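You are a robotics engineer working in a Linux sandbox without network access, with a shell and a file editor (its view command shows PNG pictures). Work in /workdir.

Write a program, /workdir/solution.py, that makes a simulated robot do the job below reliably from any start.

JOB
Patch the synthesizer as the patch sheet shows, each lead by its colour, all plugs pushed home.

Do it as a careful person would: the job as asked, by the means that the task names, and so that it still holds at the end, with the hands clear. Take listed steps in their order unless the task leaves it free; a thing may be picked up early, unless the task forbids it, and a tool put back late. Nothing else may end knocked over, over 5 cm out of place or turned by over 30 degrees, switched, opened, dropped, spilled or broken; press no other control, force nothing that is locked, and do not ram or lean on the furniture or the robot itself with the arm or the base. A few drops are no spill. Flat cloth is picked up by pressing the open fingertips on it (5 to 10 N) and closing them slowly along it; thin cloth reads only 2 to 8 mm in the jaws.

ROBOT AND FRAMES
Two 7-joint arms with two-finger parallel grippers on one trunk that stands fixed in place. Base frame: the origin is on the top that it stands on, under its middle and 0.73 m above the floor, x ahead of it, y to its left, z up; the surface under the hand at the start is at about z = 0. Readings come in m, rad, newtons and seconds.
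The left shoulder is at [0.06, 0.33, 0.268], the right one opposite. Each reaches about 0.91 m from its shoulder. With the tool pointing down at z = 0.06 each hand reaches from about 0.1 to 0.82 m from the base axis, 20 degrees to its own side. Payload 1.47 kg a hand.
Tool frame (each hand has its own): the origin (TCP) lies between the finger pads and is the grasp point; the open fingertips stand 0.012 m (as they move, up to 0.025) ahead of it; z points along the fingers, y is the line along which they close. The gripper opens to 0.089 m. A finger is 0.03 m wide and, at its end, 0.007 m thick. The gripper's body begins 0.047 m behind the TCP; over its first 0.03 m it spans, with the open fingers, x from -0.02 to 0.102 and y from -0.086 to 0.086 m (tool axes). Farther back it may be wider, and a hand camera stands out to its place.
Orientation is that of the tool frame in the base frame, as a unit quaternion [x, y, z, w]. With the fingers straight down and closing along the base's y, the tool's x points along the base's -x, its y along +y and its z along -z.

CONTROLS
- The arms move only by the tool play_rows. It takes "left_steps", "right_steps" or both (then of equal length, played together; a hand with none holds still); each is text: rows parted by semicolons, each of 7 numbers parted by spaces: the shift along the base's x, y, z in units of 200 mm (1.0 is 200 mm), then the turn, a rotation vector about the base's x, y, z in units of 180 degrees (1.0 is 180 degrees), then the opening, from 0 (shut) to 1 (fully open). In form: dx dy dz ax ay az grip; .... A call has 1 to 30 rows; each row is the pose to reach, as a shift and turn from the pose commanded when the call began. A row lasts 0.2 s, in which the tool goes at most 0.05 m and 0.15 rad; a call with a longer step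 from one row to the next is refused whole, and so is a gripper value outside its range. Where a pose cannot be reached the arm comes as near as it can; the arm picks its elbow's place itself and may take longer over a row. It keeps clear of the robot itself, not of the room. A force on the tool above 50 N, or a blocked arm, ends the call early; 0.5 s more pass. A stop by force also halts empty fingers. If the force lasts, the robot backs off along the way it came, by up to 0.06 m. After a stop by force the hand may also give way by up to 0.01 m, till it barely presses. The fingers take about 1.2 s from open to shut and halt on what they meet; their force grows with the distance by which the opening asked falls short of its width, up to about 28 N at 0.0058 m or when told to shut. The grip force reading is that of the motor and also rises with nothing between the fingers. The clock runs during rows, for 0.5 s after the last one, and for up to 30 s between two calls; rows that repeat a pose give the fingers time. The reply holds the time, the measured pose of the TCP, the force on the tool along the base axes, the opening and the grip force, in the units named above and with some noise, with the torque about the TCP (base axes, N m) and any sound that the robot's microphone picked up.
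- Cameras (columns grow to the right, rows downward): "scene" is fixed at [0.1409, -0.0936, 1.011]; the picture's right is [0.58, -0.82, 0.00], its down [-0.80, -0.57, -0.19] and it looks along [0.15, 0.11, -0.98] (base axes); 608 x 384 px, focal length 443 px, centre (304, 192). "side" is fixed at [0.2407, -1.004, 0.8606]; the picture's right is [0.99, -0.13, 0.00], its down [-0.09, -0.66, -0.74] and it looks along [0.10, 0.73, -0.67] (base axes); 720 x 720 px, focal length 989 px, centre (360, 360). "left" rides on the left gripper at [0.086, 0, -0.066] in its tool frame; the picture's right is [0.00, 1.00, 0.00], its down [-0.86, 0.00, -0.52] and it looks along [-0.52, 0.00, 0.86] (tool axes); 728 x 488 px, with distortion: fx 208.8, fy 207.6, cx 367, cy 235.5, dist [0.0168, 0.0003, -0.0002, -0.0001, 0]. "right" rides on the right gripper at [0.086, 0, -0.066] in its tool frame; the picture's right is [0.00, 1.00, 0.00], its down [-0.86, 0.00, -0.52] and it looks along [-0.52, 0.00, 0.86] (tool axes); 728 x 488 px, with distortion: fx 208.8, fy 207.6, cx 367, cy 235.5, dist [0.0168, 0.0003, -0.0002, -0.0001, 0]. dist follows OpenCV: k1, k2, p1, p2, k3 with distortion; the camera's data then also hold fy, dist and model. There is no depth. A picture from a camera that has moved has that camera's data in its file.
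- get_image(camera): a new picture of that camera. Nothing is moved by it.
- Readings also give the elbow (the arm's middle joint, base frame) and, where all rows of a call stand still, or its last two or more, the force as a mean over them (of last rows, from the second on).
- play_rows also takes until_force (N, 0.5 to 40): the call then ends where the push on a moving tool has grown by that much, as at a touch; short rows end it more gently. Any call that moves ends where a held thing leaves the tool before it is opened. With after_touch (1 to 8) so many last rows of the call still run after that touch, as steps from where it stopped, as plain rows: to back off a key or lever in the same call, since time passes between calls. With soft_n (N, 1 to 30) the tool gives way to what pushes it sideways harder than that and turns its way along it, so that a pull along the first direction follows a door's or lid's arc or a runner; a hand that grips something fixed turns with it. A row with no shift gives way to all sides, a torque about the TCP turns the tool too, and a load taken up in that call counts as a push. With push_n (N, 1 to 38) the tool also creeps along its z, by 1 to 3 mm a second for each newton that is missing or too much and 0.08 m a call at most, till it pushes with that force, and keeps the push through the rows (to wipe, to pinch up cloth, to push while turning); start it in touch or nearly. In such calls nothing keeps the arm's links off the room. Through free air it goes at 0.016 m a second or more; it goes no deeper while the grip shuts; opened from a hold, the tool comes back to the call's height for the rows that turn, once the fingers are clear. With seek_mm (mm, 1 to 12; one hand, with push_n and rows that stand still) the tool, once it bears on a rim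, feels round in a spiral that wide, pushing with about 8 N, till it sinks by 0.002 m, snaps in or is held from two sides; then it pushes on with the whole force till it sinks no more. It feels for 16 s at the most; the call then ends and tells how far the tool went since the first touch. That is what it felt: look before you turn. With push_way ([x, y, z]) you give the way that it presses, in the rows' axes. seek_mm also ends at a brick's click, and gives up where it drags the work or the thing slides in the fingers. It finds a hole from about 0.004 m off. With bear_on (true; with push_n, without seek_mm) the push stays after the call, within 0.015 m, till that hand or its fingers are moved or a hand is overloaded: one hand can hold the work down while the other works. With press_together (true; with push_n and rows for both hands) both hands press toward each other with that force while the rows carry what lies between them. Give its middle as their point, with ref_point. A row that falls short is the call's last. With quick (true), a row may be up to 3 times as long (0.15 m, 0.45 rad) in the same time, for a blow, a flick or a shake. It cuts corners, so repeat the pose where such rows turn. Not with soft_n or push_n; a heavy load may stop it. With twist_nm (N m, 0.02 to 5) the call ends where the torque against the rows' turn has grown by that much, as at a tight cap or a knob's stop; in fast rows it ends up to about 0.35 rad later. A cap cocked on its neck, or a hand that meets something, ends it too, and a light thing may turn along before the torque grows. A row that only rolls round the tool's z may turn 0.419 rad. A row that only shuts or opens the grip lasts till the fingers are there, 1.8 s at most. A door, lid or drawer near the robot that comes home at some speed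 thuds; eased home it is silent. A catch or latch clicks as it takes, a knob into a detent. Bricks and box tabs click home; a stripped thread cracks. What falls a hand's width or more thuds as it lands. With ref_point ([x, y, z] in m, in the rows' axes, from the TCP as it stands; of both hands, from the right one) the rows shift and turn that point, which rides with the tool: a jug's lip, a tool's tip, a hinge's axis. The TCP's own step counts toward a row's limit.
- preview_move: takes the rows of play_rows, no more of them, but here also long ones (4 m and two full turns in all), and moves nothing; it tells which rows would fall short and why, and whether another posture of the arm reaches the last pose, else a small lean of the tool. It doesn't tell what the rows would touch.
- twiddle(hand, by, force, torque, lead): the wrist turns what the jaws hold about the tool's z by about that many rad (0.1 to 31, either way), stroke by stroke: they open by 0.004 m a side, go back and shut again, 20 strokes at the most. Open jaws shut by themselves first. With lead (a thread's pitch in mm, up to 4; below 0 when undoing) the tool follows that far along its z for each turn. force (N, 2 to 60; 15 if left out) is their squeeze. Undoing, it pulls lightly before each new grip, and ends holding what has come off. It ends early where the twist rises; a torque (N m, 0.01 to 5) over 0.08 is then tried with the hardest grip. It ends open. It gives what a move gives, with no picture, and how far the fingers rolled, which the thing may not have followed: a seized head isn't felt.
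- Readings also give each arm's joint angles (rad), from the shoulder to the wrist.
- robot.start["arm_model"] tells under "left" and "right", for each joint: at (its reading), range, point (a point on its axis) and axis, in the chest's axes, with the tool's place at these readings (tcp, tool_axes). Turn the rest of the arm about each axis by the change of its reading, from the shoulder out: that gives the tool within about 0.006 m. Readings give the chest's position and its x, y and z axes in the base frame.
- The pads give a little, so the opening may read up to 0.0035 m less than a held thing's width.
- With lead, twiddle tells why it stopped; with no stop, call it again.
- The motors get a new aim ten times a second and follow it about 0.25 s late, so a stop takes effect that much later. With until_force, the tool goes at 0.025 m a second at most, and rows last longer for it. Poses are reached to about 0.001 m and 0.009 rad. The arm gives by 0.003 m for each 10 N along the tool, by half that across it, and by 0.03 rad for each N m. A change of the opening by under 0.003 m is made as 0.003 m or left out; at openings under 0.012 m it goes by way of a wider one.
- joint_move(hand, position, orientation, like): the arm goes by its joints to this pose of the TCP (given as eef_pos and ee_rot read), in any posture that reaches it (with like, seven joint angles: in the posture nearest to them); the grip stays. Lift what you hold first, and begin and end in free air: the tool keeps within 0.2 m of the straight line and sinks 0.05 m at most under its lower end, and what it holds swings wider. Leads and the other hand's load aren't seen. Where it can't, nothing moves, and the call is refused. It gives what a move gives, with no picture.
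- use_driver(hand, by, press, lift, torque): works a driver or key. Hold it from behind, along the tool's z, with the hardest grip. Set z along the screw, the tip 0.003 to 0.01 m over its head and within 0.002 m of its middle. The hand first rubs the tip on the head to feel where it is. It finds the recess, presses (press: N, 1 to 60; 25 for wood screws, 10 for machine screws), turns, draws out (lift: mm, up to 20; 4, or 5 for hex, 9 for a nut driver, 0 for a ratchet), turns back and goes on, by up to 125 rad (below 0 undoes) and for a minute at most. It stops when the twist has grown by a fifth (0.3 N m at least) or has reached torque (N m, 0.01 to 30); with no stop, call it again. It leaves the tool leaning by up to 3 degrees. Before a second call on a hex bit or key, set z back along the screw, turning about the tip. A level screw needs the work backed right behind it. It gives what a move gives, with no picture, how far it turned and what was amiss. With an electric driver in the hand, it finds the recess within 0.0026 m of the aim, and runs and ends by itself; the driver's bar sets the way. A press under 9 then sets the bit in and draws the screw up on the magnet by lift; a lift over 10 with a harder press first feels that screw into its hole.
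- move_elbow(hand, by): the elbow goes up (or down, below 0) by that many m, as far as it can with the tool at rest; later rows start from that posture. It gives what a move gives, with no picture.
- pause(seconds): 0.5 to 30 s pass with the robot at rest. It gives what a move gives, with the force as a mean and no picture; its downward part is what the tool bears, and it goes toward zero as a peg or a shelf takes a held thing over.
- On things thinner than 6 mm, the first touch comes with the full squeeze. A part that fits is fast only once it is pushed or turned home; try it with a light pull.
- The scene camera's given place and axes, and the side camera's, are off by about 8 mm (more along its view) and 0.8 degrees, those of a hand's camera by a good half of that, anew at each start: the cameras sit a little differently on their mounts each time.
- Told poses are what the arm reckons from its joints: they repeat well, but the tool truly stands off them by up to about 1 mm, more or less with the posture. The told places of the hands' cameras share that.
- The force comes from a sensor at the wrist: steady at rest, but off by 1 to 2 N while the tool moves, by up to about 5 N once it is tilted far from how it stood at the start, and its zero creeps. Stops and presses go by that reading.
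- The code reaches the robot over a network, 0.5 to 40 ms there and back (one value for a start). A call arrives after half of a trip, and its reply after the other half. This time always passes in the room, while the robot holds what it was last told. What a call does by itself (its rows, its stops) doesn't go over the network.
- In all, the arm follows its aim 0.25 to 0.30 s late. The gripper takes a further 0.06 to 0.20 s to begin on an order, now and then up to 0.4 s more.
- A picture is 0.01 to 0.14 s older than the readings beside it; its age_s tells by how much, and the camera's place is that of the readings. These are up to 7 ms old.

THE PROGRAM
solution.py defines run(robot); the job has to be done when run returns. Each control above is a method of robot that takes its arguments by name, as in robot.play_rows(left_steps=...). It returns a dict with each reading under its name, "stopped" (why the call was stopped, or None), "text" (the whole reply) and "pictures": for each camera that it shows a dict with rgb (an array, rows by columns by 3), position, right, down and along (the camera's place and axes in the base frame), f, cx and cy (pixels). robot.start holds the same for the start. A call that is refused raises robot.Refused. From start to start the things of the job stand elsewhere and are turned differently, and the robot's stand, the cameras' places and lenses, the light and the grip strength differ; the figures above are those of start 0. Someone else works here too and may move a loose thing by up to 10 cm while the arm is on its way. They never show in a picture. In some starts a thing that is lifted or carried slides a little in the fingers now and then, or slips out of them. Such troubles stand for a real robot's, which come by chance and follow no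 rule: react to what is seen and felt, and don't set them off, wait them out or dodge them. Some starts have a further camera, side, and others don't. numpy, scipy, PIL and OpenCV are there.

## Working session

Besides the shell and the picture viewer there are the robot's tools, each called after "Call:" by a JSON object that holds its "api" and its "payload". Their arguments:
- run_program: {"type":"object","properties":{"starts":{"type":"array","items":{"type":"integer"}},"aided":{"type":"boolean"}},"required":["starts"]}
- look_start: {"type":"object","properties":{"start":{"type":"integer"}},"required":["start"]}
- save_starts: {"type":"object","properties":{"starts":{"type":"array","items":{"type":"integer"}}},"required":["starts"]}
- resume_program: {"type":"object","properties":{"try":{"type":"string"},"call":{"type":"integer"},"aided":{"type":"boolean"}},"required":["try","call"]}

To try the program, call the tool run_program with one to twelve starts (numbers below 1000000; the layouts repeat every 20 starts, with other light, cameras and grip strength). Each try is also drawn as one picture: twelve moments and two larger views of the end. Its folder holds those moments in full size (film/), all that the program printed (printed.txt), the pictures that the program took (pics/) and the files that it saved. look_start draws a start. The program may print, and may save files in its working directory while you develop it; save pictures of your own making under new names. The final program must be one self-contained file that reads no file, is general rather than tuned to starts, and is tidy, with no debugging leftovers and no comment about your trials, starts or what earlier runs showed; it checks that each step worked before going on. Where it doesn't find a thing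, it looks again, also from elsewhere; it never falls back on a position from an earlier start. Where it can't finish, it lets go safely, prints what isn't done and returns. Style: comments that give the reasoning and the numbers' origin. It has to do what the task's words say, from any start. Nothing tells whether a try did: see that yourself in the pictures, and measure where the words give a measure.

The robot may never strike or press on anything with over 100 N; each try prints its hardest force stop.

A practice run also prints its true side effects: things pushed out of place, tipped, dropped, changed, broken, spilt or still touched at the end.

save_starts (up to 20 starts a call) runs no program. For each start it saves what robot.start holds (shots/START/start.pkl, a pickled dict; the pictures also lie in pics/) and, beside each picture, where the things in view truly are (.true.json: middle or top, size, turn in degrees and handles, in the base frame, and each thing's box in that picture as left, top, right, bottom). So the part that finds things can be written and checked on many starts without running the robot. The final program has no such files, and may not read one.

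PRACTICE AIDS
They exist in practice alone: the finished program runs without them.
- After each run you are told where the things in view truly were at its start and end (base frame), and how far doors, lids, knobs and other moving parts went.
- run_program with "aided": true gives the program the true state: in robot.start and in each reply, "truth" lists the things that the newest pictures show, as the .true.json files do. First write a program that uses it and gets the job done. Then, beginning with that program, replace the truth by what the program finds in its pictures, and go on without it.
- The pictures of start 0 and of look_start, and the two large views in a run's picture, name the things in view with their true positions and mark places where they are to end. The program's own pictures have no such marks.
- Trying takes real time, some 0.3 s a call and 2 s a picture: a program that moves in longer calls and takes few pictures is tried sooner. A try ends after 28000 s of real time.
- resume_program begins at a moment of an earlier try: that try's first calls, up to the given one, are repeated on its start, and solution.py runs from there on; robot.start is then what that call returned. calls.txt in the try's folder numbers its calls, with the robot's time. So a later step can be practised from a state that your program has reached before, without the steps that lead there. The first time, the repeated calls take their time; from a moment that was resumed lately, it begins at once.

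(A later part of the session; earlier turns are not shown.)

```bash
cd /workdir; cat src/c_move.py
```

```text
# ---------------------------------------------------------------------------------- moving

@functools.lru_cache(maxsize=None)
def gripper_points(opening):
    """Points over the gripper's outline; the first 16 are the corners of the fingertips."""
    boxes = gripper_boxes(opening)
    points = [box_corners(box) for box in boxes[:2]]
    for box in boxes[2:]:
        ticks = [np.linspace(a, b, int(np.ceil((b - a) / 0.02)) + 1) for a, b in zip(*box)]
        grid = np.array(list(itertools.product(*ticks)))
        points.append(grid[box_distance(grid, box) > -1e-6])
    return np.concatenate(points)


def stack(poses):
    return Pose(np.array([pose.at for pose in poses]), np.array([pose.axes for pose in poses]))


def carry_points(tools, points):
    """Points given in the tool frame, for each of a stack of tool poses."""
    return tools.at[:, None] + points @ tools.axes.transpose(0, 2, 1)


def blend(a, b, pivot=np.zeros(3)):
    """Poses after a and up to b, 25 mm or 0.15 rad apart; the tool's point pivot goes straight."""
    start, end, spin = to_world(a, pivot), to_world(b, pivot), turn_between(a.axes, b.axes)
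    count = int(max(np.linalg.norm(end - start) / 0.025, np.linalg.norm(spin) / 0.15)) + 1
    poses = []
    for share in np.arange(1, count + 1) / count:
        axes = Rotation.from_rotvec(spin * share).as_matrix() @ a.axes
        poses.append(Pose(start + share * (end - start) - axes @ pivot, axes))
    return poses


def raised(pose, by):
    return Pose(pose.at + by * Z, pose.axes)


def shortfall(value, wanted):
    """0 where the value is as large as wanted, rising to 1 where it is nothing."""
    return np.maximum(1 - value / wanted, 0)


class Scene:
    """Where things are, and how much room they leave."""

    def __init__(self):
        self.synth = self.sheet = None
        self.seated = {}  # jack: colour
        self.loose = {}   # colour: plugs last seen lying about
        # How far out each arm may go: a wall closes the bench's left end, the right one is open.
        self.reach = {1: 0.465, -1: 0.62}

    def jack(self, jack):
        return to_world(self.synth, JACKS[jack])

    def ground(self, points):
        """The height of the surface under each point."""
        local = to_frame(self.synth, points)[..., :2]
        height = np.zeros(local.shape[:-1])
        for low, high in (BOARD, CASE, *CHEEKS):
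            height[np.all((local > low[:2]) & (local < high[:2]), axis=-1)] = high[2]
        return height

    def room(self, points):
        """Each point's distance from the bench, the board, the synthesizer and the sheet."""
        if self.synth is None:
            return points[..., 2] - 0.2  # until it is seen, keep well over the work
        local = to_frame(self.synth, points)
        room = functools.reduce(np.minimum, (box_distance(local, box) for box in
                                             (BOARD, CASE, KNOBS, *CHEEKS)), points[..., 2])
        # Until the sheet is read, all the room behind the board may be taken by it.
        sheet = self.sheet or Pose(to_world(self.synth, 0.16 * X), self.synth.axes)
        paper = Pose(sheet.at, sheet.axes @ turn(Y, -SHEET_LEAN))
        half = SHEET_WIDTH / 2 if self.sheet else 0.5
        return np.minimum(room, box_distance(to_frame(paper, points),
                                             ((0, -half, -0.2), (SHEET_LENGTH, half, 0))))

    def cord_room(self, points):
        """Distance from the space that the cords of seated plugs arch through (0.17 m high)."""
        if not self.seated:
            return np.full(points.shape[:-1], np.inf)
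        return box_distance(to_frame(self.synth, points), ((-0.2, -0.33, 0), (0.2, 0.33, 0.18)))

    def plug_obstacles(self, but=None):
        """Points along the plugs that stand or lie about."""
        plugs = [Plug(self.jack(jack) + (HOME_Z - PANEL_Z) * Z, -Z) for jack in self.seated]
        plugs += [plug for plugs in self.loose.values() for plug in plugs if plug is not but]
        return np.concatenate([np.zeros((0, 3))] + [plug_points(plug) for plug in plugs])

    def cord_stems(self):
        """Points along the seated plugs' cords, which rise straight for some 4 cm."""
        return np.array([self.jack(jack) + height * Z for jack in self.seated
                         for height in np.arange(0.055, 0.095, 0.008)]).reshape(-1, 3)

    def hand_room(self, tools, opening, but=None):
        """The least room round the gripper at each tool pose; its tips may touch the ground."""
        points = carry_points(tools, gripper_points(opening))
        room = self.room(points[:, 16:]).min(axis=1)
        if self.synth is None:
            return room
        plugs = gripper_distances(tools, opening, self.plug_obstacles(but)) - BARREL_RADIUS
        return np.minimum(room, plugs.min(axis=1, initial=np.inf))


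def gripper_distances(tools, opening, points):
    """The distance of each point from the gripper, at each tool pose."""
    local = (points - tools.at[:, None]) @ tools.axes
    return functools.reduce(np.minimum, (box_distance(local, box) for box in gripper_boxes(opening)))


class Arm:
    """An arm's kinematics, for many postures at once. The third joint is the spare one."""

    FREE = [0, 1, 3, 4, 5, 6]
    BENDS = np.linspace(-0.9, 0.9, 7)  # farther bends bring the shoulder near a singular posture
    # Balls round the upper arm, the elbow and its bulges, the forearm, the wrist and the hand.
    RADII = np.array([0.06, 0.06, 0.055, 0.055, 0.055, 0.05, 0.05, 0.05, 0.065, 0.05,
                      0.055, 0.065, 0.04, 0.03])

    def __init__(self, start, name):
        model = start["arm_model"][name]
        chest = Pose(np.array(start["chest position"]), np.array(start["chest axes"]).T)
        self.told = np.array(model["at"])
        self.low, self.high = np.array(model["range"]).T
        self.points = to_world(chest, model["point"])
        self.ways = unit(np.array(model["axis"]) @ chest.axes.T)
        self.tool = Pose(to_world(chest, model["tcp"]), Rotation.from_matrix(
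            chest.axes @ np.array(model["tool_axes"]).T).as_matrix())
        self.crosses = np.array([np.cross(np.eye(3), way) for way in self.ways])
        self.side = 1 if name == "left" else -1

    def forward(self, joints):
        """The tool poses, and a point on each joint's axis and its direction."""
        angles = (np.atleast_2d(joints) - self.told)[..., None, None]
        turns = (np.eye(3) + np.sin(angles) * self.crosses
                 + (1 - np.cos(angles)) * (self.crosses @ self.crosses))
        axes, shift = np.tile(np.eye(3), (len(turns), 1, 1)), np.zeros((len(turns), 3))
        points, ways = np.empty((2, len(turns), 7, 3))
        for i in range(7):
            points[:, i], ways[:, i] = axes @ self.points[i] + shift, axes @ self.ways[i]
            axes = axes @ turns[:, i]
            shift = points[:, i] - axes @ self.points[i]
        return Pose(axes @ self.tool.at + shift, axes @ self.tool.axes), points, ways

    def jacobian(self, tools, points, ways):
        # Turns are weighted by 0.3 m, about the distance from the wrist to the fingertips.
        columns = np.concatenate([np.cross(ways, tools.at[:, None] - points), 0.3 * ways], axis=2)
        return columns[:, self.FREE].transpose(0, 2, 1)

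    def solve(self, goals, joints):
        """The postures that reach the goals, from these seeds; NaN where none is found."""
        joints = np.array(joints, float)
        for _ in range(20):
            tools, points, ways = self.forward(joints)
            x, z = tools.axes[..., 0], tools.axes[..., 2]
            roll = np.arctan2(np.sum(z * np.cross(x, goals.axes[..., 0]), axis=1),
                              np.sum(x * goals.axes[..., 0], axis=1))
            spin = np.cross(z, goals.axes[..., 2]) + z * roll[:, None]
            error = np.concatenate([goals.at - tools.at, 0.3 * spin], axis=1)
            there = np.abs(error).max(axis=1) < 1e-4
            if there.all():
                break
            jacobian = self.jacobian(tools, points, ways)
            across = jacobian.transpose(0, 2, 1)
            step = np.linalg.solve(across @ jacobian + 2e-5 * np.eye(6), across @ error[..., None])[..., 0]
            joints[:, self.FREE] += step / np.maximum(1, np.abs(step[:, :5]).max(axis=1) / 0.4)[:, None]
        joints[~there] = np.nan
        return joints

    def postures(self, goals):
        """For each goal, the elbow-up posture at each bend."""
        goals = Pose(*(np.repeat(part, len(self.BENDS), axis=0) for part in goals))
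        wrist = goals.at - 0.247 * goals.axes[..., 2] - self.points[0]
        seeds = np.tile([0, 0.1, 0, 2.2, 0, 1.0, 0], (len(wrist), 1))
        seeds[:, 2] = np.resize(self.BENDS, len(wrist))
        seeds[:, 0] = np.arctan2(wrist[:, 1], wrist[:, 0]) * self.ways[0, 2] - seeds[:, 2]
        joints = self.solve(goals, seeds)
        joints[:, [4, 6]] = (joints[:, [4, 6]] + np.pi) % (2 * np.pi) - np.pi
        return joints.reshape(-1, len(self.BENDS), 7)

    def balls(self, tools, points, ways):
        elbow, wrist = points[:, 3], points[:, 4]
        forearm = ways[:, 4] * np.sign(np.sum(ways[:, 4] * (wrist - elbow), axis=1))[:, None]
        arm = [(points[:, 1] + elbow) / 2, elbow, elbow + 0.065 * ways[:, 3],
               elbow - 0.065 * ways[:, 3], wrist - 0.26 * forearm, wrist - 0.19 * forearm,
               wrist - 0.13 * forearm, wrist - 0.07 * forearm, wrist]
        hand = carry_points(tools, np.array([(0, 0, -0.22), (0, 0, -0.15), (0, 0, -0.07),
                                             (0, 0, -0.005), (0.09, 0, -0.09)]))
        return np.concatenate([np.stack(arm, axis=1), hand], axis=1)


class Hand:
    """Plans and makes one arm's moves. Long moves go by the joints, in short hops that have been
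    checked, since the robot's own choice of elbow takes no heed of the room."""

    PARKED = np.array([0.1, -0.3, 0, 2.1, 0, 1.34, -2.3])  # fingers down, high at its own side

    def __init__(self, job, name):
        self.job, self.name, self.scene = job, name, job.scene
        self.arm, self.camera = Arm(job.reading, name), Camera()
        self.side = self.arm.side
        self.asked = self.width  # the opening last asked for
        self.held = None         # the plug in the fingers, in the tool frame
        self.other = None

    def read(self, what):
        return np.array(self.job.reading[f"{self.name}_{what}"])

    @property
    def pose(self):
        return Pose(self.read("eef_pos"), Rotation.from_quat(self.read("ee_rot")).as_matrix())

    @property
    def joints(self):
        return self.read("joint angles")

    @property
    def width(self):
        return float(self.read("gripper_width"))

    @property
    def opening(self):
        return round(self.width, 3)

    def costs(self, joints):
        """How awkward each posture is; infinite where it is not allowed."""
        shape, joints = joints.shape[:-1], joints.reshape(-1, 7)
        valid = np.isfinite(joints).all(axis=1)
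        joints = np.where(valid[:, None], joints, self.PARKED)
        state = self.arm.forward(joints)
        balls, radii = self.arm.balls(*state), Arm.RADII
        others = self.other.arm.balls(*self.other.arm.forward(self.other.joints))[0]
        apart = np.linalg.norm(balls[:, :, None] - others, axis=-1) - radii[:, None] - radii
        foot = self.arm.points[0]
        room = np.min([
            (self.scene.reach[self.side] - self.side * balls[..., 1] - radii).min(axis=1) * 3,
            (self.scene.room(balls[:, :10]) - radii[:10]).min(axis=1) - 0.01,
            (np.linalg.norm(balls[..., :2], axis=-1) - radii).min(axis=1) - 0.05,  # the mast
            (segment_distance(balls[:, 8:], foot * (1, 1, 0), foot + 0.1 * Z)
             - radii[8:]).min(axis=1) - 0.065,
            apart.min(axis=(1, 2)) - 0.015], axis=0)
        slack = np.minimum(joints - self.arm.low, self.arm.high - joints).min(axis=1)
        agility = np.linalg.svd(self.arm.jacobian(*state), compute_uv=False)[:, -1]
        costs = (2 * shortfall(room, 0.04) ** 2 + 2 * shortfall(slack, 0.2) ** 2
                 + 2 * shortfall(agility, 0.07) ** 2 + 0.3 * np.abs(joints[:, 2]))
        allowed = valid & (room > 0) & (slack > 0.03) & (agility > 0.015)
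        return np.where(allowed, costs, np.inf).reshape(shape)

    def best_postures(self, goals, wound=0.0):
        """wound: a further cost where the last joint is at the positive end of its range."""
        joints = self.arm.postures(goals)
        costs = self.costs(joints) + wound * (joints[..., 6] > 1.5)
        return joints[np.arange(len(joints)), costs.argmin(axis=1)], costs.min(axis=1)

    def route(self, poses, start):
        """The easiest unbroken run of postures from start through the poses, and its cost."""
        seeds = np.tile(start, (len(Arm.BENDS), 1))
        seeds[:, 0] += seeds[:, 2] - Arm.BENDS
        seeds[:, 2] = Arm.BENDS
        layers = []
        for pose in poses:
            layers.append(self.arm.solve(pose, seeds))
            seeds = np.where(np.isfinite(layers[-1]), layers[-1], seeds)
        costs = self.costs(np.array(layers))
        costs[:-1] /= len(poses)  # the last posture counts as much as all on the way
        before, totals, choices = start[None], np.zeros(1), []
        for layer, cost in zip(layers, costs):
            jump = np.nan_to_num(np.abs(layer[:, None] - before).max(axis=2), nan=9)
            options = totals + np.where(jump < 0.7, 0.5 * jump ** 2, np.inf)
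            choices.append(options.argmin(axis=1))
            before, totals = layer, options.min(axis=1) + cost
        lane, path = totals.argmin(), []
        for layer, choice in zip(layers[::-1], choices[::-1]):
            path.append(layer[lane])
            lane = choice[lane]
        return np.array(path[::-1]), totals.min()

    def swing(self, start, end):
        """Postures straight between two, if they keep the empty hand clear of everything."""
        path = np.linspace(start, end, int(np.abs(end - start).max() / 0.1) + 2)[1:]
        tools = self.arm.forward(path)[0]
        cords = self.scene.cord_room(carry_points(tools, gripper_points(self.opening)))
        clear = (np.isfinite(self.costs(path)) & (cords.min(axis=1) > 0)
                 & (self.scene.hand_room(tools, self.opening) > 0.02))
        # Leaving a tight place is allowed, but not coming into another.
        return path if clear[-1] and clear[clear.argmax():].all() and clear.argmax() < 4 else None

    def way_to(self, goal):
        for stops in ([], [self.PARKED], [self.PARKED * (1, 1, 1, 1, 1, 1, 0)]):
            ends = [self.joints, *stops, goal]
            legs = [self.swing(a, b) for a, b in zip(ends, ends[1:])]
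            if all(leg is not None for leg in legs):
                return np.concatenate(legs)
        return None

    def follow(self, path):
        """Go through a run of postures, in hops from which the run strays but little."""
        path = np.vstack([self.joints, path])
        places = self.arm.forward(path)[0].at
        done = 0
        while done < len(path) - 1:
            hop = done + 1
            while hop < len(path) - 1 and np.abs(path[hop + 1] - path[done]).max() < 0.9:
                straight = self.arm.forward(np.linspace(path[done], path[hop + 1], 30))[0].at
                strays = np.linalg.norm(places[done:hop + 2, None] - straight, axis=2).min(axis=1)
                if strays.max() > 0.008:
                    break
                hop += 1
            tool = self.arm.forward(path[hop])[0]
            self.job.call("joint_move", hand=self.name, position=tool.at[0].tolist(),
                          orientation=Rotation.from_matrix(tool.axes[0]).as_quat().tolist(),
                          like=path[hop].tolist())
            self.check()
            done = hop

    def travel(self, goal):
        """Take the empty hand up from where it is and over to a posture."""
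        self.rise()
        path = self.way_to(goal)
        if path is None:
            self.other.park()
            path = self.way_to(goal)
        if path is None:
            raise Trouble(f"the {self.name} arm has no clear way")
        self.follow(path)

    def park(self):
        if np.abs(self.joints - self.PARKED).max() > 0.2:
            self.rise()
            path = self.way_to(self.PARKED)
            if path is None:
                raise Trouble(f"the {self.name} arm has no clear way back")
            self.follow(path)

    def headroom(self, pose):
        """How far the hand has to go up from a pose to be over the cords."""
        return 0.195 - to_world(pose, gripper_points(self.opening))[:, 2].min()

    def rise(self):
        by = self.headroom(self.pose)
        if by > 0.012:
            path, cost = self.route(blend(self.pose, raised(self.pose, by)), self.joints)
            if np.isfinite(cost):
                self.follow(path)
            else:
                self.slide(raised(self.pose, by), touch=15)

    def slide(self, goal, step=0.01, touch=None):
        """A short straight move. With touch (N) it ends at that push, and tells whether it did."""
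        now = self.pose
        shift, spin = goal.at - now.at, turn_between(now.axes, goal.axes)
        count = min(int(max(np.linalg.norm(shift) / step, np.linalg.norm(spin) / 0.08)) + 1, 29)
        shares = [*(np.arange(1, count + 1) / count), 1.0]  # the last row lets the arm settle
        self.play([np.concatenate([shift / 0.2, spin / np.pi]) * share for share in shares],
                  **({"until_force": touch} if touch else {}))
        return self.check(touch)

    def grip(self, opening):
        self.asked = opening
        self.play([np.zeros(6)] * 2)

    def play(self, rows, **options):
        grip = min(self.asked / 0.089, 1.0)
        text = "; ".join(" ".join(f"{value:.5f}" for value in (*row, grip)) for row in rows)
        self.job.call("play_rows", **{f"{self.name}_steps": text}, **options)

    def check(self, touch=None):
        """Whether the last move ended at the touch asked for; any other stop is trouble."""
        stopped = self.job.reading["stopped"]
        if self.held is not None and self.width < 0.003:
            self.held = None
            raise Trouble("the plug slipped out of the fingers")
        if stopped and not (touch and "as was asked" in stopped):
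            raise Trouble(f"the {self.name} arm was stopped: {stopped}")
        return bool(stopped)

    def look(self):
        picture = self.job.robot.get_image(camera=self.name)["pictures"][self.name]
        return self.view_of(picture)

    def view_of(self, picture):
        return View(picture, self.camera, [(hand.pose, hand.width) for hand in (self, self.other)])

    def look_at(self, target, distance, dislike):
        """Take the empty hand where its camera sees the target, and take a picture.

        dislike gives a cost for each direction from the target to the camera.
        """
        self.rise()
        ways = np.array([turn(Z, bearing) @ turn(Y, -height) @ X for height in range(25, 90, 10)
                         for bearing in range(0, 360, 15 if height < 60 else 30)])
        eyes = np.concatenate([target + ways * distance * more for more in (1, 1.2, 1.4)])
        eye_costs = np.tile(dislike(ways), 3) + np.repeat([0, 0.4, 0.8], len(ways))
        eye_costs += 5 * behind_case(self.scene.synth, target + 0.008 * Z, eyes)
        tilts = list(itertools.product(range(-30, 91, 30), (-30, -15, 0, 15), (-30, 0, 30)))
        turns = np.array([turn(Z, self.side * yaw) @ turn(Y, pitch) @ turn(X, roll) @ DOWN
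                          for yaw, pitch, roll in tilts])
        # The camera's picture is clear of the fingers above its middle row.
        local = (target - eyes)[:, None, None] @ turns @ CAMERA.axes
        right, down = (local[..., 0, i] / np.maximum(local[..., 0, 2], 1e-3) for i in (0, 1))
        costs = (eye_costs[:, None] + 0.3 * right ** 2 + (down + 0.3) ** 2
                 + 0.2 * (1 + turns[:, 2, 2]))
        places = eyes[:, None] - turns @ CAMERA.at
        lowest = places[..., 2] + (turns[:, 2] @ gripper_points(self.opening).T).min(axis=1)
        costs[(np.abs(right) > 1) | (down < -0.75) | (down > -0.08) | (lowest < 0.19)] = np.inf
        order = np.argsort(costs, axis=None)[:np.isfinite(costs).sum()]
        for batch in np.array_split(order[:900], 6):
            i, j = np.unravel_index(batch, costs.shape)
            joints, awkward = self.best_postures(Pose(places[i, j], turns[j]))
            totals = costs[i, j] + awkward + 0.15 * np.abs(joints - self.joints).max(axis=1)
            for k in np.argsort(totals)[:12]:
                path = self.way_to(joints[k]) if np.isfinite(totals[k]) else None
                if path is not None:
                    self.follow(path)
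                    return self.look()
        raise Trouble(f"the {self.name} hand finds no place to look from")
```

```bash
cd /workdir; cat src/d_job.py
```

```text
# -------------------------------------------------------------------------------- planning

# How to take a plug: the tool's pose and opening, the arm's posture, and the plug in the tool.
Grip = namedtuple("Grip", "hand plug tool opening joints held cost")

# (lean over the cord, station along the plug, camera turned to the other side)
# For plugging in, the fingers' corner takes the rear of the barrel and leaves its front free.
FINAL_GRIPS = [(lean, -0.010, False) for lean in (40, 45, 50, 55, 60)]
SHIFTING_GRIPS = [(lean, station, flip) for lean in (-30, -15, 0, 15, 30)
                  for station in (-0.004, 0.008, 0.036) for flip in (False, True)]


def in_tool(tool, plug):
    """A plug as the closing fingers set it: in the plane midway between them."""
    return Plug(to_frame(tool, plug.centre) * (1, 0, 1), unit(plug.axis @ tool.axes * (1, 0, 1)))


def in_world(tool, held):
    return Plug(to_world(tool, held.centre), tool.axes @ held.axis)


def frame_of(plug):
    """A frame on a plug with x along it and y level."""
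    level = np.cross(Z, plug.axis)
    y = unit(level) if np.linalg.norm(level) > 0.05 else Y
    x = unit(plug.axis - y * (plug.axis @ y))
    return Pose(plug.centre, np.column_stack([x, y, np.cross(x, y)]))


def find_grips(hand, plug, kinds, but=None):
    """The grips of these kinds that have room and that the arm can take, best first."""
    scene, frame = hand.scene, frame_of(plug)
    lying = plug.centre[2] - scene.ground(plug.centre[None])[0] < 0.011
    rolls = (0, -4, 4) if lying else (0, -10, 10, -25, 25, -45, 45)
    if abs(plug.axis[2]) > 0.7:
        rolls = range(-180, 180, 20)
    tools, depths, costs = [], [], []
    for (lean, station, flip), roll, skew in itertools.product(kinds, rolls, (0, -8, 8)):
        # A skewed hand swivels the plug into line as it closes.
        axes = frame.axes @ turn(Z, skew) @ turn(X, roll) @ turn(Y, 180 - lean) @ turn(Z, 180)
        # The plug's axis crosses the pads at this point, 12 mm above their lowest corner.
        x, slope = -0.0105 * np.clip(lean / 35, -1, 1), np.radians(abs(lean))
        cross = np.array([x, 0, 0.025 - (0.012 - (0.0155 - abs(x)) * np.sin(slope)) / np.cos(slope)])
        tools.append(Pose(plug.centre + station * plug.axis - axes @ cross,
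                          axes @ turn(Z, 180 * flip)))
        costs.append(0.04 * abs(skew) + 0.01 * abs(roll) + 0.4 * (station > COLLAR)
                     + 0.02 * abs(lean - (54 if kinds is FINAL_GRIPS else 0)))
    tools, grips = stack(tools), []
    for opening in (0.030, 0.023):
        tips = carry_points(tools, gripper_points(opening)[:16])
        lift = np.maximum((scene.ground(tips) + 0.001 - tips[..., 2]).max(axis=1), 0)
        depths = 0.012 - lift * frame.axes[2, 2]
        poses = Pose(tools.at + lift[:, None] * Z, tools.axes)
        fit = np.flatnonzero((depths > 0.0042) & (lift < 0.012))
        room = scene.hand_room(Pose(poses.at[fit], poses.axes[fit]), opening, but or plug)
        fit, room = fit[room > 0.003], room[room > 0.003]
        if not len(fit):
            continue
        # From the positive end of its range the wrist cannot turn on to face most jacks.
        joints, awkward = hand.best_postures(Pose(poses.at[fit], poses.axes[fit]),
                                             2.0 * (kinds is FINAL_GRIPS))
        totals = (np.array(costs)[fit] + awkward + 3 * shortfall(room, 0.009)
                  + 4 * shortfall(depths[fit], 0.007) + 0.5 * (opening < 0.03))
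        for i, posture, total in zip(fit, joints, totals):
            if np.isfinite(total):
                tool = Pose(poses.at[i], poses.axes[i])
                grips.append(Grip(hand, plug, tool, opening, posture, in_tool(tool, plug), total))
    return sorted(grips, key=lambda grip: grip.cost)


def carry_route(hand, start, joints, goal, held, but=None):
    """Postures that take a held plug from one tool pose to another, and their cost.

    The way is kept as low as there is room for, as a high one drags the lead's other plug.
    """
    scene = hand.scene
    poses = blend(start, goal, held.centre)
    lifts = np.arange(0, 0.2, 0.015)
    tools = stack([raised(pose, lift) for pose in poses for lift in lifts])
    plug = carry_points(tools, plug_points(held))
    room = np.minimum(scene.hand_room(tools, 0.015, but), scene.room(plug).min(axis=1) - 0.005)
    stems = np.concatenate([scene.plug_obstacles(but), scene.cord_stems()])
    apart = np.linalg.norm(plug[:, ::3, None] - stems, axis=-1).min(axis=(1, 2), initial=np.inf)
    room = np.minimum(room, apart - 0.01).reshape(len(poses), -1)
    # Near its ends the way needs no more room than the ends themselves have.
    needed = np.minimum(0.018, room[-1, 0] - 0.002 + 0.004 * np.arange(len(poses))[::-1])
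    tight = room < needed[:, None]
    least = np.where(tight.any(axis=1), len(lifts) - tight[:, ::-1].argmax(axis=1), 0) * 0.015
    least = np.maximum(least, np.append(least[1:], 0))
    heights = np.array([to_world(pose, held.centre)[2] for pose in poses])
    # Go up once and down once.
    wanted = heights + least
    wanted = np.minimum(np.maximum.accumulate(wanted), np.maximum.accumulate(wanted[::-1])[::-1])
    marks = [start, raised(start, max(wanted[0] - heights[0], 0.025)),
             *(raised(pose, max(lift, 0.025 - 0.008 * i, 0))
               for i, (pose, lift) in enumerate(zip(poses, wanted - heights))), goal]
    return hand.route([pose for a, b in zip(marks, marks[1:]) for pose in blend(a, b)], joints)


def upright(held, place, heading):
    """The tool pose that stands a held plug upright, its tip at a place, the hand facing a way."""
    side = unit(np.cross(held.axis, Z))
    own = np.column_stack([np.cross(side, -held.axis), side, -held.axis])
    axes = turn(Z, heading + 180) @ own.T
    return Pose(place - axes @ (held.centre + TIP * held.axis), axes)


def heading_of(tool):
    return np.degrees(np.arctan2(tool.axes[1, 2], tool.axes[0, 2]))


def find_headings(hand, held, jack):
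    """The ways that the hand may face to push a held plug home, best first, with their costs."""
    scene, headings = hand.scene, np.arange(-90, 91, 7.5)
    home = scene.jack(jack) + (HOME_Z - PANEL_Z - TIP) * Z
    tools = stack([upright(held, home, heading) for heading in headings])
    room = scene.hand_room(tools, 0.027)
    bent = shortfall(gripper_distances(tools, 0.027, scene.cord_stems()), 0.012).sum(axis=1)
    over_panel = scene.ground(carry_points(tools, CAMERA.at[None]))[:, 0] > BOARD_Z
    costs = hand.best_postures(tools)[1] + 3 * shortfall(room, 0.01) + 0.15 * bent + 0.5 * over_panel
    costs[room < 0.003] = np.inf
    return [(headings[i], costs[i]) for i in np.argsort(costs) if np.isfinite(costs[i])]


def plan_carry(hand, start, joints, held, jack, but=None):
    """The way from a grip to the hover over a jack, or None."""
    for heading, _ in find_headings(hand, held, jack)[:8]:
        goal = upright(held, hand.scene.jack(jack) + HOVER * Z, heading)
        path, cost = carry_route(hand, start, joints, goal, held, but)
        if np.isfinite(cost):
            return path
    return None


def plan_final_grip(hand, plug, jack, but=None):
    """The best grip from which the plug can go straight into the jack, or None."""
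    tried = []
    for grip in find_grips(hand, plug, FINAL_GRIPS, but):
        # Of the many like grips, try a few that differ in the wrist's turn or in their lean.
        kind = (grip.joints[6] > 0, round(grip.held.axis[0], 1))
        if kind not in tried and len(tried) < 4:
            tried.append(kind)
            if plan_carry(hand, grip.tool, grip.joints, grip.held, jack, but or plug) is not None:
                return grip
    return None


def free_places(scene, plug, tether, views):
    """Poses for a plug lying on the board with room about it, the most convenient first.

    tether: the jack that holds the lead's other end, if one does.
    """
    others = scene.plug_obstacles(plug)
    places = []
    for x, y, yaw in itertools.product(np.arange(-0.135, 0.0, 0.015), np.arange(0.235, 0.33, 0.0125),
                                       range(-10, 41, 10)):
        for side in (1, -1):
            place = Plug(to_world(scene.synth, (x, side * y, BOARD_Z + BARREL_RADIUS)),
                         scene.synth.axes @ turn(Z, side * yaw) @ -X)
            points = plug_points(place)
            apart = np.linalg.norm(points[:, None] - others, axis=-1).min(initial=1)
            stretch = np.linalg.norm(points[0] - scene.jack(tether)) if tether else 0
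            if apart > 0.04 and stretch < 0.75 * CORD_LENGTH:
                places.append((10 * np.linalg.norm(place.centre - plug.centre) + 4 * stretch
                               + 0.008 * angle_between(place.axis, plug.axis), place))
    return [place for _, place in sorted(places, key=lambda entry: entry[0])]


def laid_at(grip_tool, held, place):
    """The tool pose that lays a held plug at a place with its fingers level."""
    y = frame_of(place).axes[:, 1] * np.sign(frame_of(in_world(grip_tool, held)).axes[:, 1]
                                             @ grip_tool.axes[:, 1])
    axes = (np.column_stack([place.axis, y, np.cross(place.axis, y)])
            @ np.column_stack([held.axis, Y, np.cross(held.axis, Y)]).T)
    tool = Pose(place.centre - axes @ held.centre, axes)
    tips = to_world(tool, gripper_points(0.015)[:16])[:, 2].min()
    return raised(tool, max(BOARD_Z + 0.001 - tips, 0))


# --------------------------------------------------------------------------------- the job

HOVER = 0.012  # the plug's tip over the panel while it is measured


class Job:
    def __init__(self, robot):
        self.robot, self.reading, self.scene = robot, robot.start, Scene()
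        self.left, self.right = self.hands = Hand(self, "left"), Hand(self, "right")
        self.left.other, self.right.other = self.right, self.left
        self.patch = {}
        self.last_seen = {}  # colour: where to look first for its loose plugs

    def call(self, control, **arguments):
        try:
            self.reading = getattr(self.robot, control)(**arguments)
        except self.robot.Refused as refusal:
            raise Trouble(f"the robot refused a move: {refusal}") from None

    def hand_for(self, point):
        return self.left if point[1] > 0 else self.right

    def free_jacks(self):
        return [jack for jack in JACKS if jack not in self.scene.seated]

    def pose_hand(self, hand, at, axes):
        joints, cost = hand.best_postures(stack([Pose(np.asarray(at), axes)]))
        if not np.isfinite(cost[0]):
            raise Trouble(f"the {hand.name} hand cannot get there")
        hand.travel(joints[0])

    # ---- finding things

    def find_synth(self):
        """Find the panel, in the pictures at the start or else from other places."""
        views = [hand.view_of(self.reading["pictures"][hand.name]) for hand in self.hands]
        for hand in self.hands:
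            hand.grip(0.03)
        spots = iter(itertools.product((0.36, 0.28, 0.46), (0.12, -0.12, 0.25, -0.25)))
        while True:
            score, synth = max((find_panel(view, list(JACKS)) for view in views), key=lambda e: e[0])
            if score > 0.66:
                break
            spot = next(spots, None)
            if spot is None:
                raise Trouble("the synthesizer is nowhere to be seen")
            hand = self.hand_for(spot)
            self.pose_hand(hand, (*spot, 0.27), turn(Z, 20 * hand.side) @ DOWN)
            views = [hand.look()]
        self.scene.synth = synth
        # The bench runs on for 0.1 m or more past the board's end.
        self.scene.reach[1] = max(self.scene.reach[1], synth.at[1] + BOARD[1][1] + 0.085)

    def calibrate(self):
        """Fit both cameras' mounts, from views of the panel with the hand turned and tilted."""
        sightings = []
        middle = to_world(self.scene.synth, (-0.035, 0, PANEL_Z))
        for hand in self.hands:
            hand.other.park()
            for yaw, pitch, roll in ((0, 0, 0), (60, -10, 0), (20, -30, 0), (-20, 10, -20)):
                axes = turn(Z, hand.side * yaw) @ turn(Y, pitch) @ turn(X, hand.side * roll) @ DOWN
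                eye = middle - 0.23 * axes @ CAMERA.axes @ unit(np.array([0, -0.35, 1]))
                try:
                    self.pose_hand(hand, eye - axes @ CAMERA.at, axes)
                except Trouble:
                    continue
                view = hand.look()
                self.follow_synth(view, 0.012)
                sightings.append((view, find_rings(view, self.scene.synth, JACKS, 0.014)))
        self.scene.synth, miss = fit_panel(sightings, self.scene.synth,
                                           [hand.camera for hand in self.hands])
        for hand in self.hands:
            views = [view for view, rings in sightings if view.camera is hand.camera and len(rings) > 7]
            if len(views) < 2 or miss > 0.5:
                raise Trouble("the cameras could not be calibrated")
            balance_white(views[0], self.scene.synth)

    def follow_synth(self, view, reach=0.005):
        """Notice in a view from above if the synthesizer has been moved."""
        scene, jacks = self.scene, self.free_jacks()
        shown = view.shows(to_world(scene.synth, [JACKS[jack] for jack in jacks])).sum()
        if shown < 4 or len(find_rings(view, scene.synth, jacks, reach)) > shown / 3:
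            return False
        score, synth = find_panel(view, jacks)
        rings = find_rings(view, synth, jacks, 0.008) if score > 0.66 else {}
        if len(rings) < max(4, len(jacks) - 2):
            return False
        scene.synth = fit_panel([(view, rings)], synth)[0]
        return True

    def find_patch(self):
        """Read the sheet, from in front of it and, if that fails, from other places."""
        for x, y, z, pitch in ((0.13, 0, 0.38, -28), (0.08, 0.1, 0.38, -33), (0.08, -0.1, 0.38, -33),
                               (0.15, 0, 0.42, -20), (0.02, 0, 0.36, -38)):
            at = to_world(self.scene.synth, (x, y, z))
            hand = self.left if y > 0 else self.right
            try:
                hand.other.park()
                self.pose_hand(hand, at, self.scene.synth.axes @ turn(Y, pitch) @ DOWN)
                self.scene.sheet, self.patch = read_sheet(hand.look())
                return
            except Trouble as trouble:
                print(f"Reading the sheet: {trouble}.")
        raise Trouble("the patch sheet could not be read")

    def may_be_loose(self, points):
        """Where a loose plug can be: not in the case, the sheet or a jack."""
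        scene = self.scene
        free = (scene.room(points) > 0.002) & (points[:, 2] < 0.15)
        for jack in scene.seated:
            free &= segment_distance(points, scene.jack(jack), scene.jack(jack) + 0.04 * Z) > 0.013
        return free

    def look_round(self, hand, target, count=2):
        """Views of a place from well apart, from the open side of it."""
        outward = unit((target - self.scene.synth.at) * (1, 1, 0) + 4 * 0.1 * Z)
        views = []
        for _ in range(count):
            def dislike(ways):
                return angle_between(ways, outward) / 40 + sum(
                    4 * shortfall(angle_between(ways, view.at - target), 40) for view in views)
            views.append(hand.look_at(target, 0.27, dislike))
            self.follow_synth(views[-1])
        return views

    def survey(self):
        """Note where each lead's plugs lie."""
        for hand in self.hands:
            views = self.look_round(hand, to_world(self.scene.synth, (-0.09, hand.side * 0.26, 0.016)))
            for colour in self.patch:
                plugs = find_plugs(views, colour, self.scene.synth, self.may_be_loose)
                if len(plugs) > len(self.scene.loose.get(colour, ())):
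                    self.scene.loose[colour] = plugs[:2]
                    self.last_seen[colour] = plugs[0].centre
            hand.park()

    def find_loose(self, colour):
        """Look for a lead's loose plugs where they last were, then all round the synthesizer."""
        scene = self.scene
        spots = [to_world(scene.synth, spot) for spot in
                 ((-0.05, 0.25, 0.016), (-0.05, -0.25, 0.016), (-0.16, 0, 0.016), (0, 0, 0.075),
                  (0.14, 0.15, 0.016), (0.14, -0.15, 0.016))]
        if colour in self.last_seen:
            first = self.last_seen[colour]
            spots = [first] + sorted(spots, key=lambda spot: np.linalg.norm(spot - first))
        for spot in spots:
            hand = self.hand_for(spot)
            try:
                hand.other.park()
                views = self.look_round(hand, spot, 3)
            except Trouble as trouble:
                print(f"Looking for the {colour} lead: {trouble}.")
                continue
            for other in self.patch:
                missing = 2 - list(scene.seated.values()).count(other)
                near = [plug for plug in scene.loose.get(other, ())
                        if np.linalg.norm(plug.centre - spot) < 0.2]
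                if missing and (near or other == colour):
                    plugs = find_plugs(views, other, scene.synth, self.may_be_loose)[:missing]
                    scene.loose[other] = [self.settled(plug) for plug in plugs]
                    if plugs:
                        self.last_seen[other] = plugs[0].centre
            if scene.loose.get(colour):
                return scene.loose[colour]
        raise Trouble(f"no loose {colour} plug is to be seen")

    def settled(self, plug):
        """A plug that is seen lying flat, within the error of seeing, is taken to do so."""
        height = self.scene.ground(plug.centre[None])[0] + BARREL_RADIUS
        if abs(plug.centre[2] - height) < 0.002 and abs(plug.axis[2]) < 0.07:
            return Plug(np.append(plug.centre[:2], height), unit(plug.axis * (1, 1, 0)))
        return plug

    # ---- handling a plug

    def take(self, grip, colour):
        """Come down over a plug, make sure of it from close by, and close on it."""
        hand, scene = grip.hand, self.scene
        hand.other.park()
        hand.rise()
        if abs(hand.width - grip.opening) > 0.003:
            hand.grip(grip.opening)
        near = raised(grip.tool, 0.03)
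        path, cost = hand.route(blend(grip.tool, near)
                                + blend(near, raised(near, hand.headroom(near))), grip.joints)
        if not np.isfinite(cost):
            raise Trouble("the arm cannot come down on the plug")
        hand.travel(path[-1])
        hand.follow(path[1:-1][::-1])
        plug, matches = fit_plug([hand.look()], colour, scene.synth, grip.plug)
        if (not is_plug(matches, 1) or np.linalg.norm(plug.centre - grip.plug.centre) > 0.006
                or angle_between(plug.axis, grip.plug.axis) > 10):
            raise Trouble(f"the {colour} plug is not where it was")
        before, now = frame_of(grip.plug), frame_of(plug)
        tool = Pose(to_world(now, to_frame(before, grip.tool.at)),
                    now.axes @ before.axes.T @ grip.tool.axes)
        hand.slide(raised(tool, 0.014))
        # Feel for the ground, which the fingertips are to clear by a millimetre.
        if hand.slide(raised(tool, -0.0035), 0.002, touch=3):
            hand.slide(raised(hand.pose, 0.0008))
        if hand.pose.at[2] > tool.at[2] + 0.003:
            raise Trouble("something lies under the fingers")
        hand.grip(0)
        on_pin = (to_world(tool, 0.02 * Z) - plug.centre) @ plug.axis > COLLAR + 0.005
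        if abs(hand.width - 2 * (PIN_RADIUS if on_pin else BARREL_RADIUS)) > 0.003:
            raise Trouble(f"the fingers did not close on the {colour} plug")
        hand.held = in_tool(hand.pose, plug)
        scene.loose[colour] = [other for other in scene.loose[colour] if other is not grip.plug]

    def tether(self, colour):
        return next((jack for jack, own in self.scene.seated.items() if own == colour), None)

    def plan_shift(self, plugs, colour, jack):
        """A grip and a place to lay a plug where a final grip has room, or None."""
        grips = [grip for plug in plugs for hand in self.hands if hand.side * plug.centre[1] > -0.15
                 for grip in find_grips(hand, plug, SHIFTING_GRIPS)[:12]]
        verdicts = {}
        for grip in sorted(grips, key=lambda grip: grip.cost)[:12]:
            for place in free_places(self.scene, grip.plug, self.tether(colour), None)[:150]:
                key = (id(grip.plug), *place.centre.round(4), *place.axis.round(2))
                if key not in verdicts:
                    verdicts[key] = self.is_handy(place, jack, grip.plug)
                if not verdicts[key]:
                    continue
                tool = laid_at(grip.tool, grip.held, place)
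                if self.scene.hand_room(stack([tool]), 0.023, grip.plug)[0] > 0.004:
                    cost = carry_route(grip.hand, grip.tool, grip.joints, raised(tool, 0.01),
                                       grip.held, grip.plug)[1]
                    if np.isfinite(cost):
                        return grip, place
                break
        return None

    def is_handy(self, place, jack, but):
        """Whether a plug lying there can be plugged in, even if its cord swivels it a little."""
        hand = self.hand_for(place.centre)
        inward = Plug(place.centre, turn(Z, -10 * hand.side) @ place.axis)
        tool = Pose(np.zeros(3), frame_of(inward).axes @ turn(Y, 130) @ turn(Z, 180))
        tool = Pose(place.centre - tool.axes @ (-0.004, 0, 0.028), tool.axes)
        if self.scene.hand_room(stack([tool]), 0.03, but)[0] < 0.006:
            return False
        grips = find_grips(hand, place, FINAL_GRIPS, but)
        return bool(grips) and grips[0].cost < 2.5 and grips[0].joints[6] < 0

    def lay_down(self, hand, colour, place):
        tool = laid_at(hand.pose, hand.held, place)
        path, cost = carry_route(hand, hand.pose, hand.joints, raised(tool, 0.01), hand.held)
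        if not np.isfinite(cost):
            raise Trouble("the arm cannot carry the plug there")
        self.last_seen[colour] = place.centre
        hand.follow(path)
        hand.slide(raised(tool, -0.002), 0.002, touch=3)
        hand.held = None
        hand.grip(0.026)
        hand.slide(raised(hand.pose, 0.03))

    def measure_held(self, hand, colour, jack, watch):
        """The held plug's pose against the jack, from its own camera and the other hand's."""
        scene = self.scene
        expected = in_world(hand.pose, hand.held)
        own = hand.look()
        if watch:
            side = hand.pose.axes[:, 1] * np.sign(hand.pose.axes[1, 1]) * hand.other.side
            best = unit(side + 0.6 * Z + 0.4 * unit(hand.pose.axes[:, 2] * (1, 1, 0)))
            other = hand.other.look_at(expected.centre, 0.22,
                                       lambda ways: angle_between(ways, best) / 15)
        else:
            other = hand.other.look()
        views = [own, other]
        for view in views:
            rings = find_rings(view, scene.synth, self.free_jacks(), 0.006)
            if rings:
                anchor(view, scene.synth, rings, scene.jack(jack))
        plug, matches = fit_plug(views, colour, scene.synth, expected)
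        if not is_plug(matches):
            plug, matches = fit_plug(views, colour, scene.synth,
                                     guess_plug(views, colour, scene.synth, expected.centre))
        if not is_plug(matches) or plug.axis[2] > 0:
            raise Trouble(f"the held {colour} plug cannot be made out")
        tool = hand.pose
        hand.held = Plug(to_frame(tool, plug.centre), plug.axis @ tool.axes)
        return plug

    def insert(self, hand, colour, jack):
        scene = self.scene
        path = plan_carry(hand, hand.pose, hand.joints, hand.held, jack)
        if path is None:
            raise Trouble("the arm cannot carry the plug to its jack")
        hand.follow(path)
        place = scene.jack(jack)
        for attempt in range(5):
            plug = self.measure_held(hand, colour, jack, attempt == 0)
            off = np.linalg.norm((plug.centre + TIP * plug.axis - place)[:2])
            heading = heading_of(hand.pose)
            hand.slide(upright(hand.held, place + HOVER / 2 * Z, heading), 0.004)
            if off > 0.004 or angle_between(plug.axis, -Z) > 5:
                continue  # after a large correction, look again
            # In the hole the first 9 mm go with under 4 N.
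            hand.slide(upright(hand.held, place - 0.009 * Z, heading), 0.001, touch=6)
            plug = in_world(hand.pose, hand.held)
            if plug.centre[2] - TIP < PANEL_Z - 0.005:
                break
            hand.slide(raised(hand.pose, HOVER))
        else:
            raise Trouble(f"the {colour} plug does not find its jack")
        hand.slide(raised(hand.pose, HOME_Z - plug.centre[2] - 0.004), 0.001, touch=24)
        snapped = "snap" in self.reading["text"]
        hand.held = None
        scene.seated[jack] = colour
        hand.grip(0.027)
        if not snapped:
            self.push_home(hand, jack)
        self.withdraw(hand)

    def push_home(self, hand, jack):
        """Push a standing plug by its shoulder, with the fingers half closed on either side."""
        corner = np.array([0.0155, 0, 0.025])
        axes = hand.pose.axes
        home = Pose(self.scene.jack(jack) + (HOME_Z - SHOULDER - PANEL_Z) * Z - axes @ corner, axes)
        hand.slide(raised(home, 0.018), 0.005)
        hand.grip(0.0105)
        hand.slide(raised(home, -0.006), 0.001, touch=28)
        short = hand.pose.at[2] - home.at[2]
        hand.grip(0.027)
        print("pushed; short by", short)

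    def withdraw(self, hand):
        hand.slide(Pose(hand.pose.at - 0.05 * hand.pose.axes[:, 2], hand.pose.axes))
        hand.rise()

    def let_go(self, hand, colour):
        """After trouble: lay down what the hand holds and take it up out of the way."""
        if hand.held is not None:
            plug = in_world(hand.pose, hand.held)
            for place in free_places(self.scene, plug, self.tether(colour), None)[:10]:
                try:
                    hand.other.park()
                    self.lay_down(hand, colour, place)
                    break
                except Trouble:
                    if hand.held is None:
                        break
        hand.held = None
        if hand.width < 0.022:
            hand.grip(0.027)
        hand.rise()

    def plug_in(self, colour, jack):
        for _ in range(8):
            try:
                plugs = self.find_loose(colour)
                for hand in self.hands:
                    hand.park()
                grips = [plan_final_grip(self.hand_for(plug.centre), plug, jack) for plug in plugs]
                grips = sorted(filter(None, grips), key=lambda grip: grip.cost)
                if grips and grips[0].cost < 4:
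                    self.take(grips[0], colour)
                    self.insert(grips[0].hand, colour, jack)
                    return
                shift = self.plan_shift(plugs, colour, jack)
                if shift is None:
                    raise Trouble(f"the {colour} plug lies where no grip has room")
                self.take(shift[0], colour)
                self.lay_down(shift[0].hand, colour, shift[1])
            except Trouble as trouble:
                print(f"The {colour} lead: {trouble}.")
                for hand in self.hands:
                    self.let_go(hand, colour)

    def do(self):
        self.find_synth()
        self.calibrate()
        self.find_patch()
        self.survey()
        scene = self.scene

        def away(colour):
            return np.linalg.norm(self.last_seen.get(colour, 9 * Z) - scene.synth.at)

        # The inner leads go first, and each first to the jack nearer to it, so that no lead is
        # dragged over another and the trailing plug moves least.
        for colour in sorted(self.patch, key=away):
            lying = self.last_seen.get(colour, scene.synth.at)
            for jack in sorted(self.patch[colour], key=lambda j: np.linalg.norm(scene.jack(j) - lying)):
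                self.plug_in(colour, jack)
        for hand in self.hands:
            hand.park()


def run(robot):
    Job(robot).do()
```

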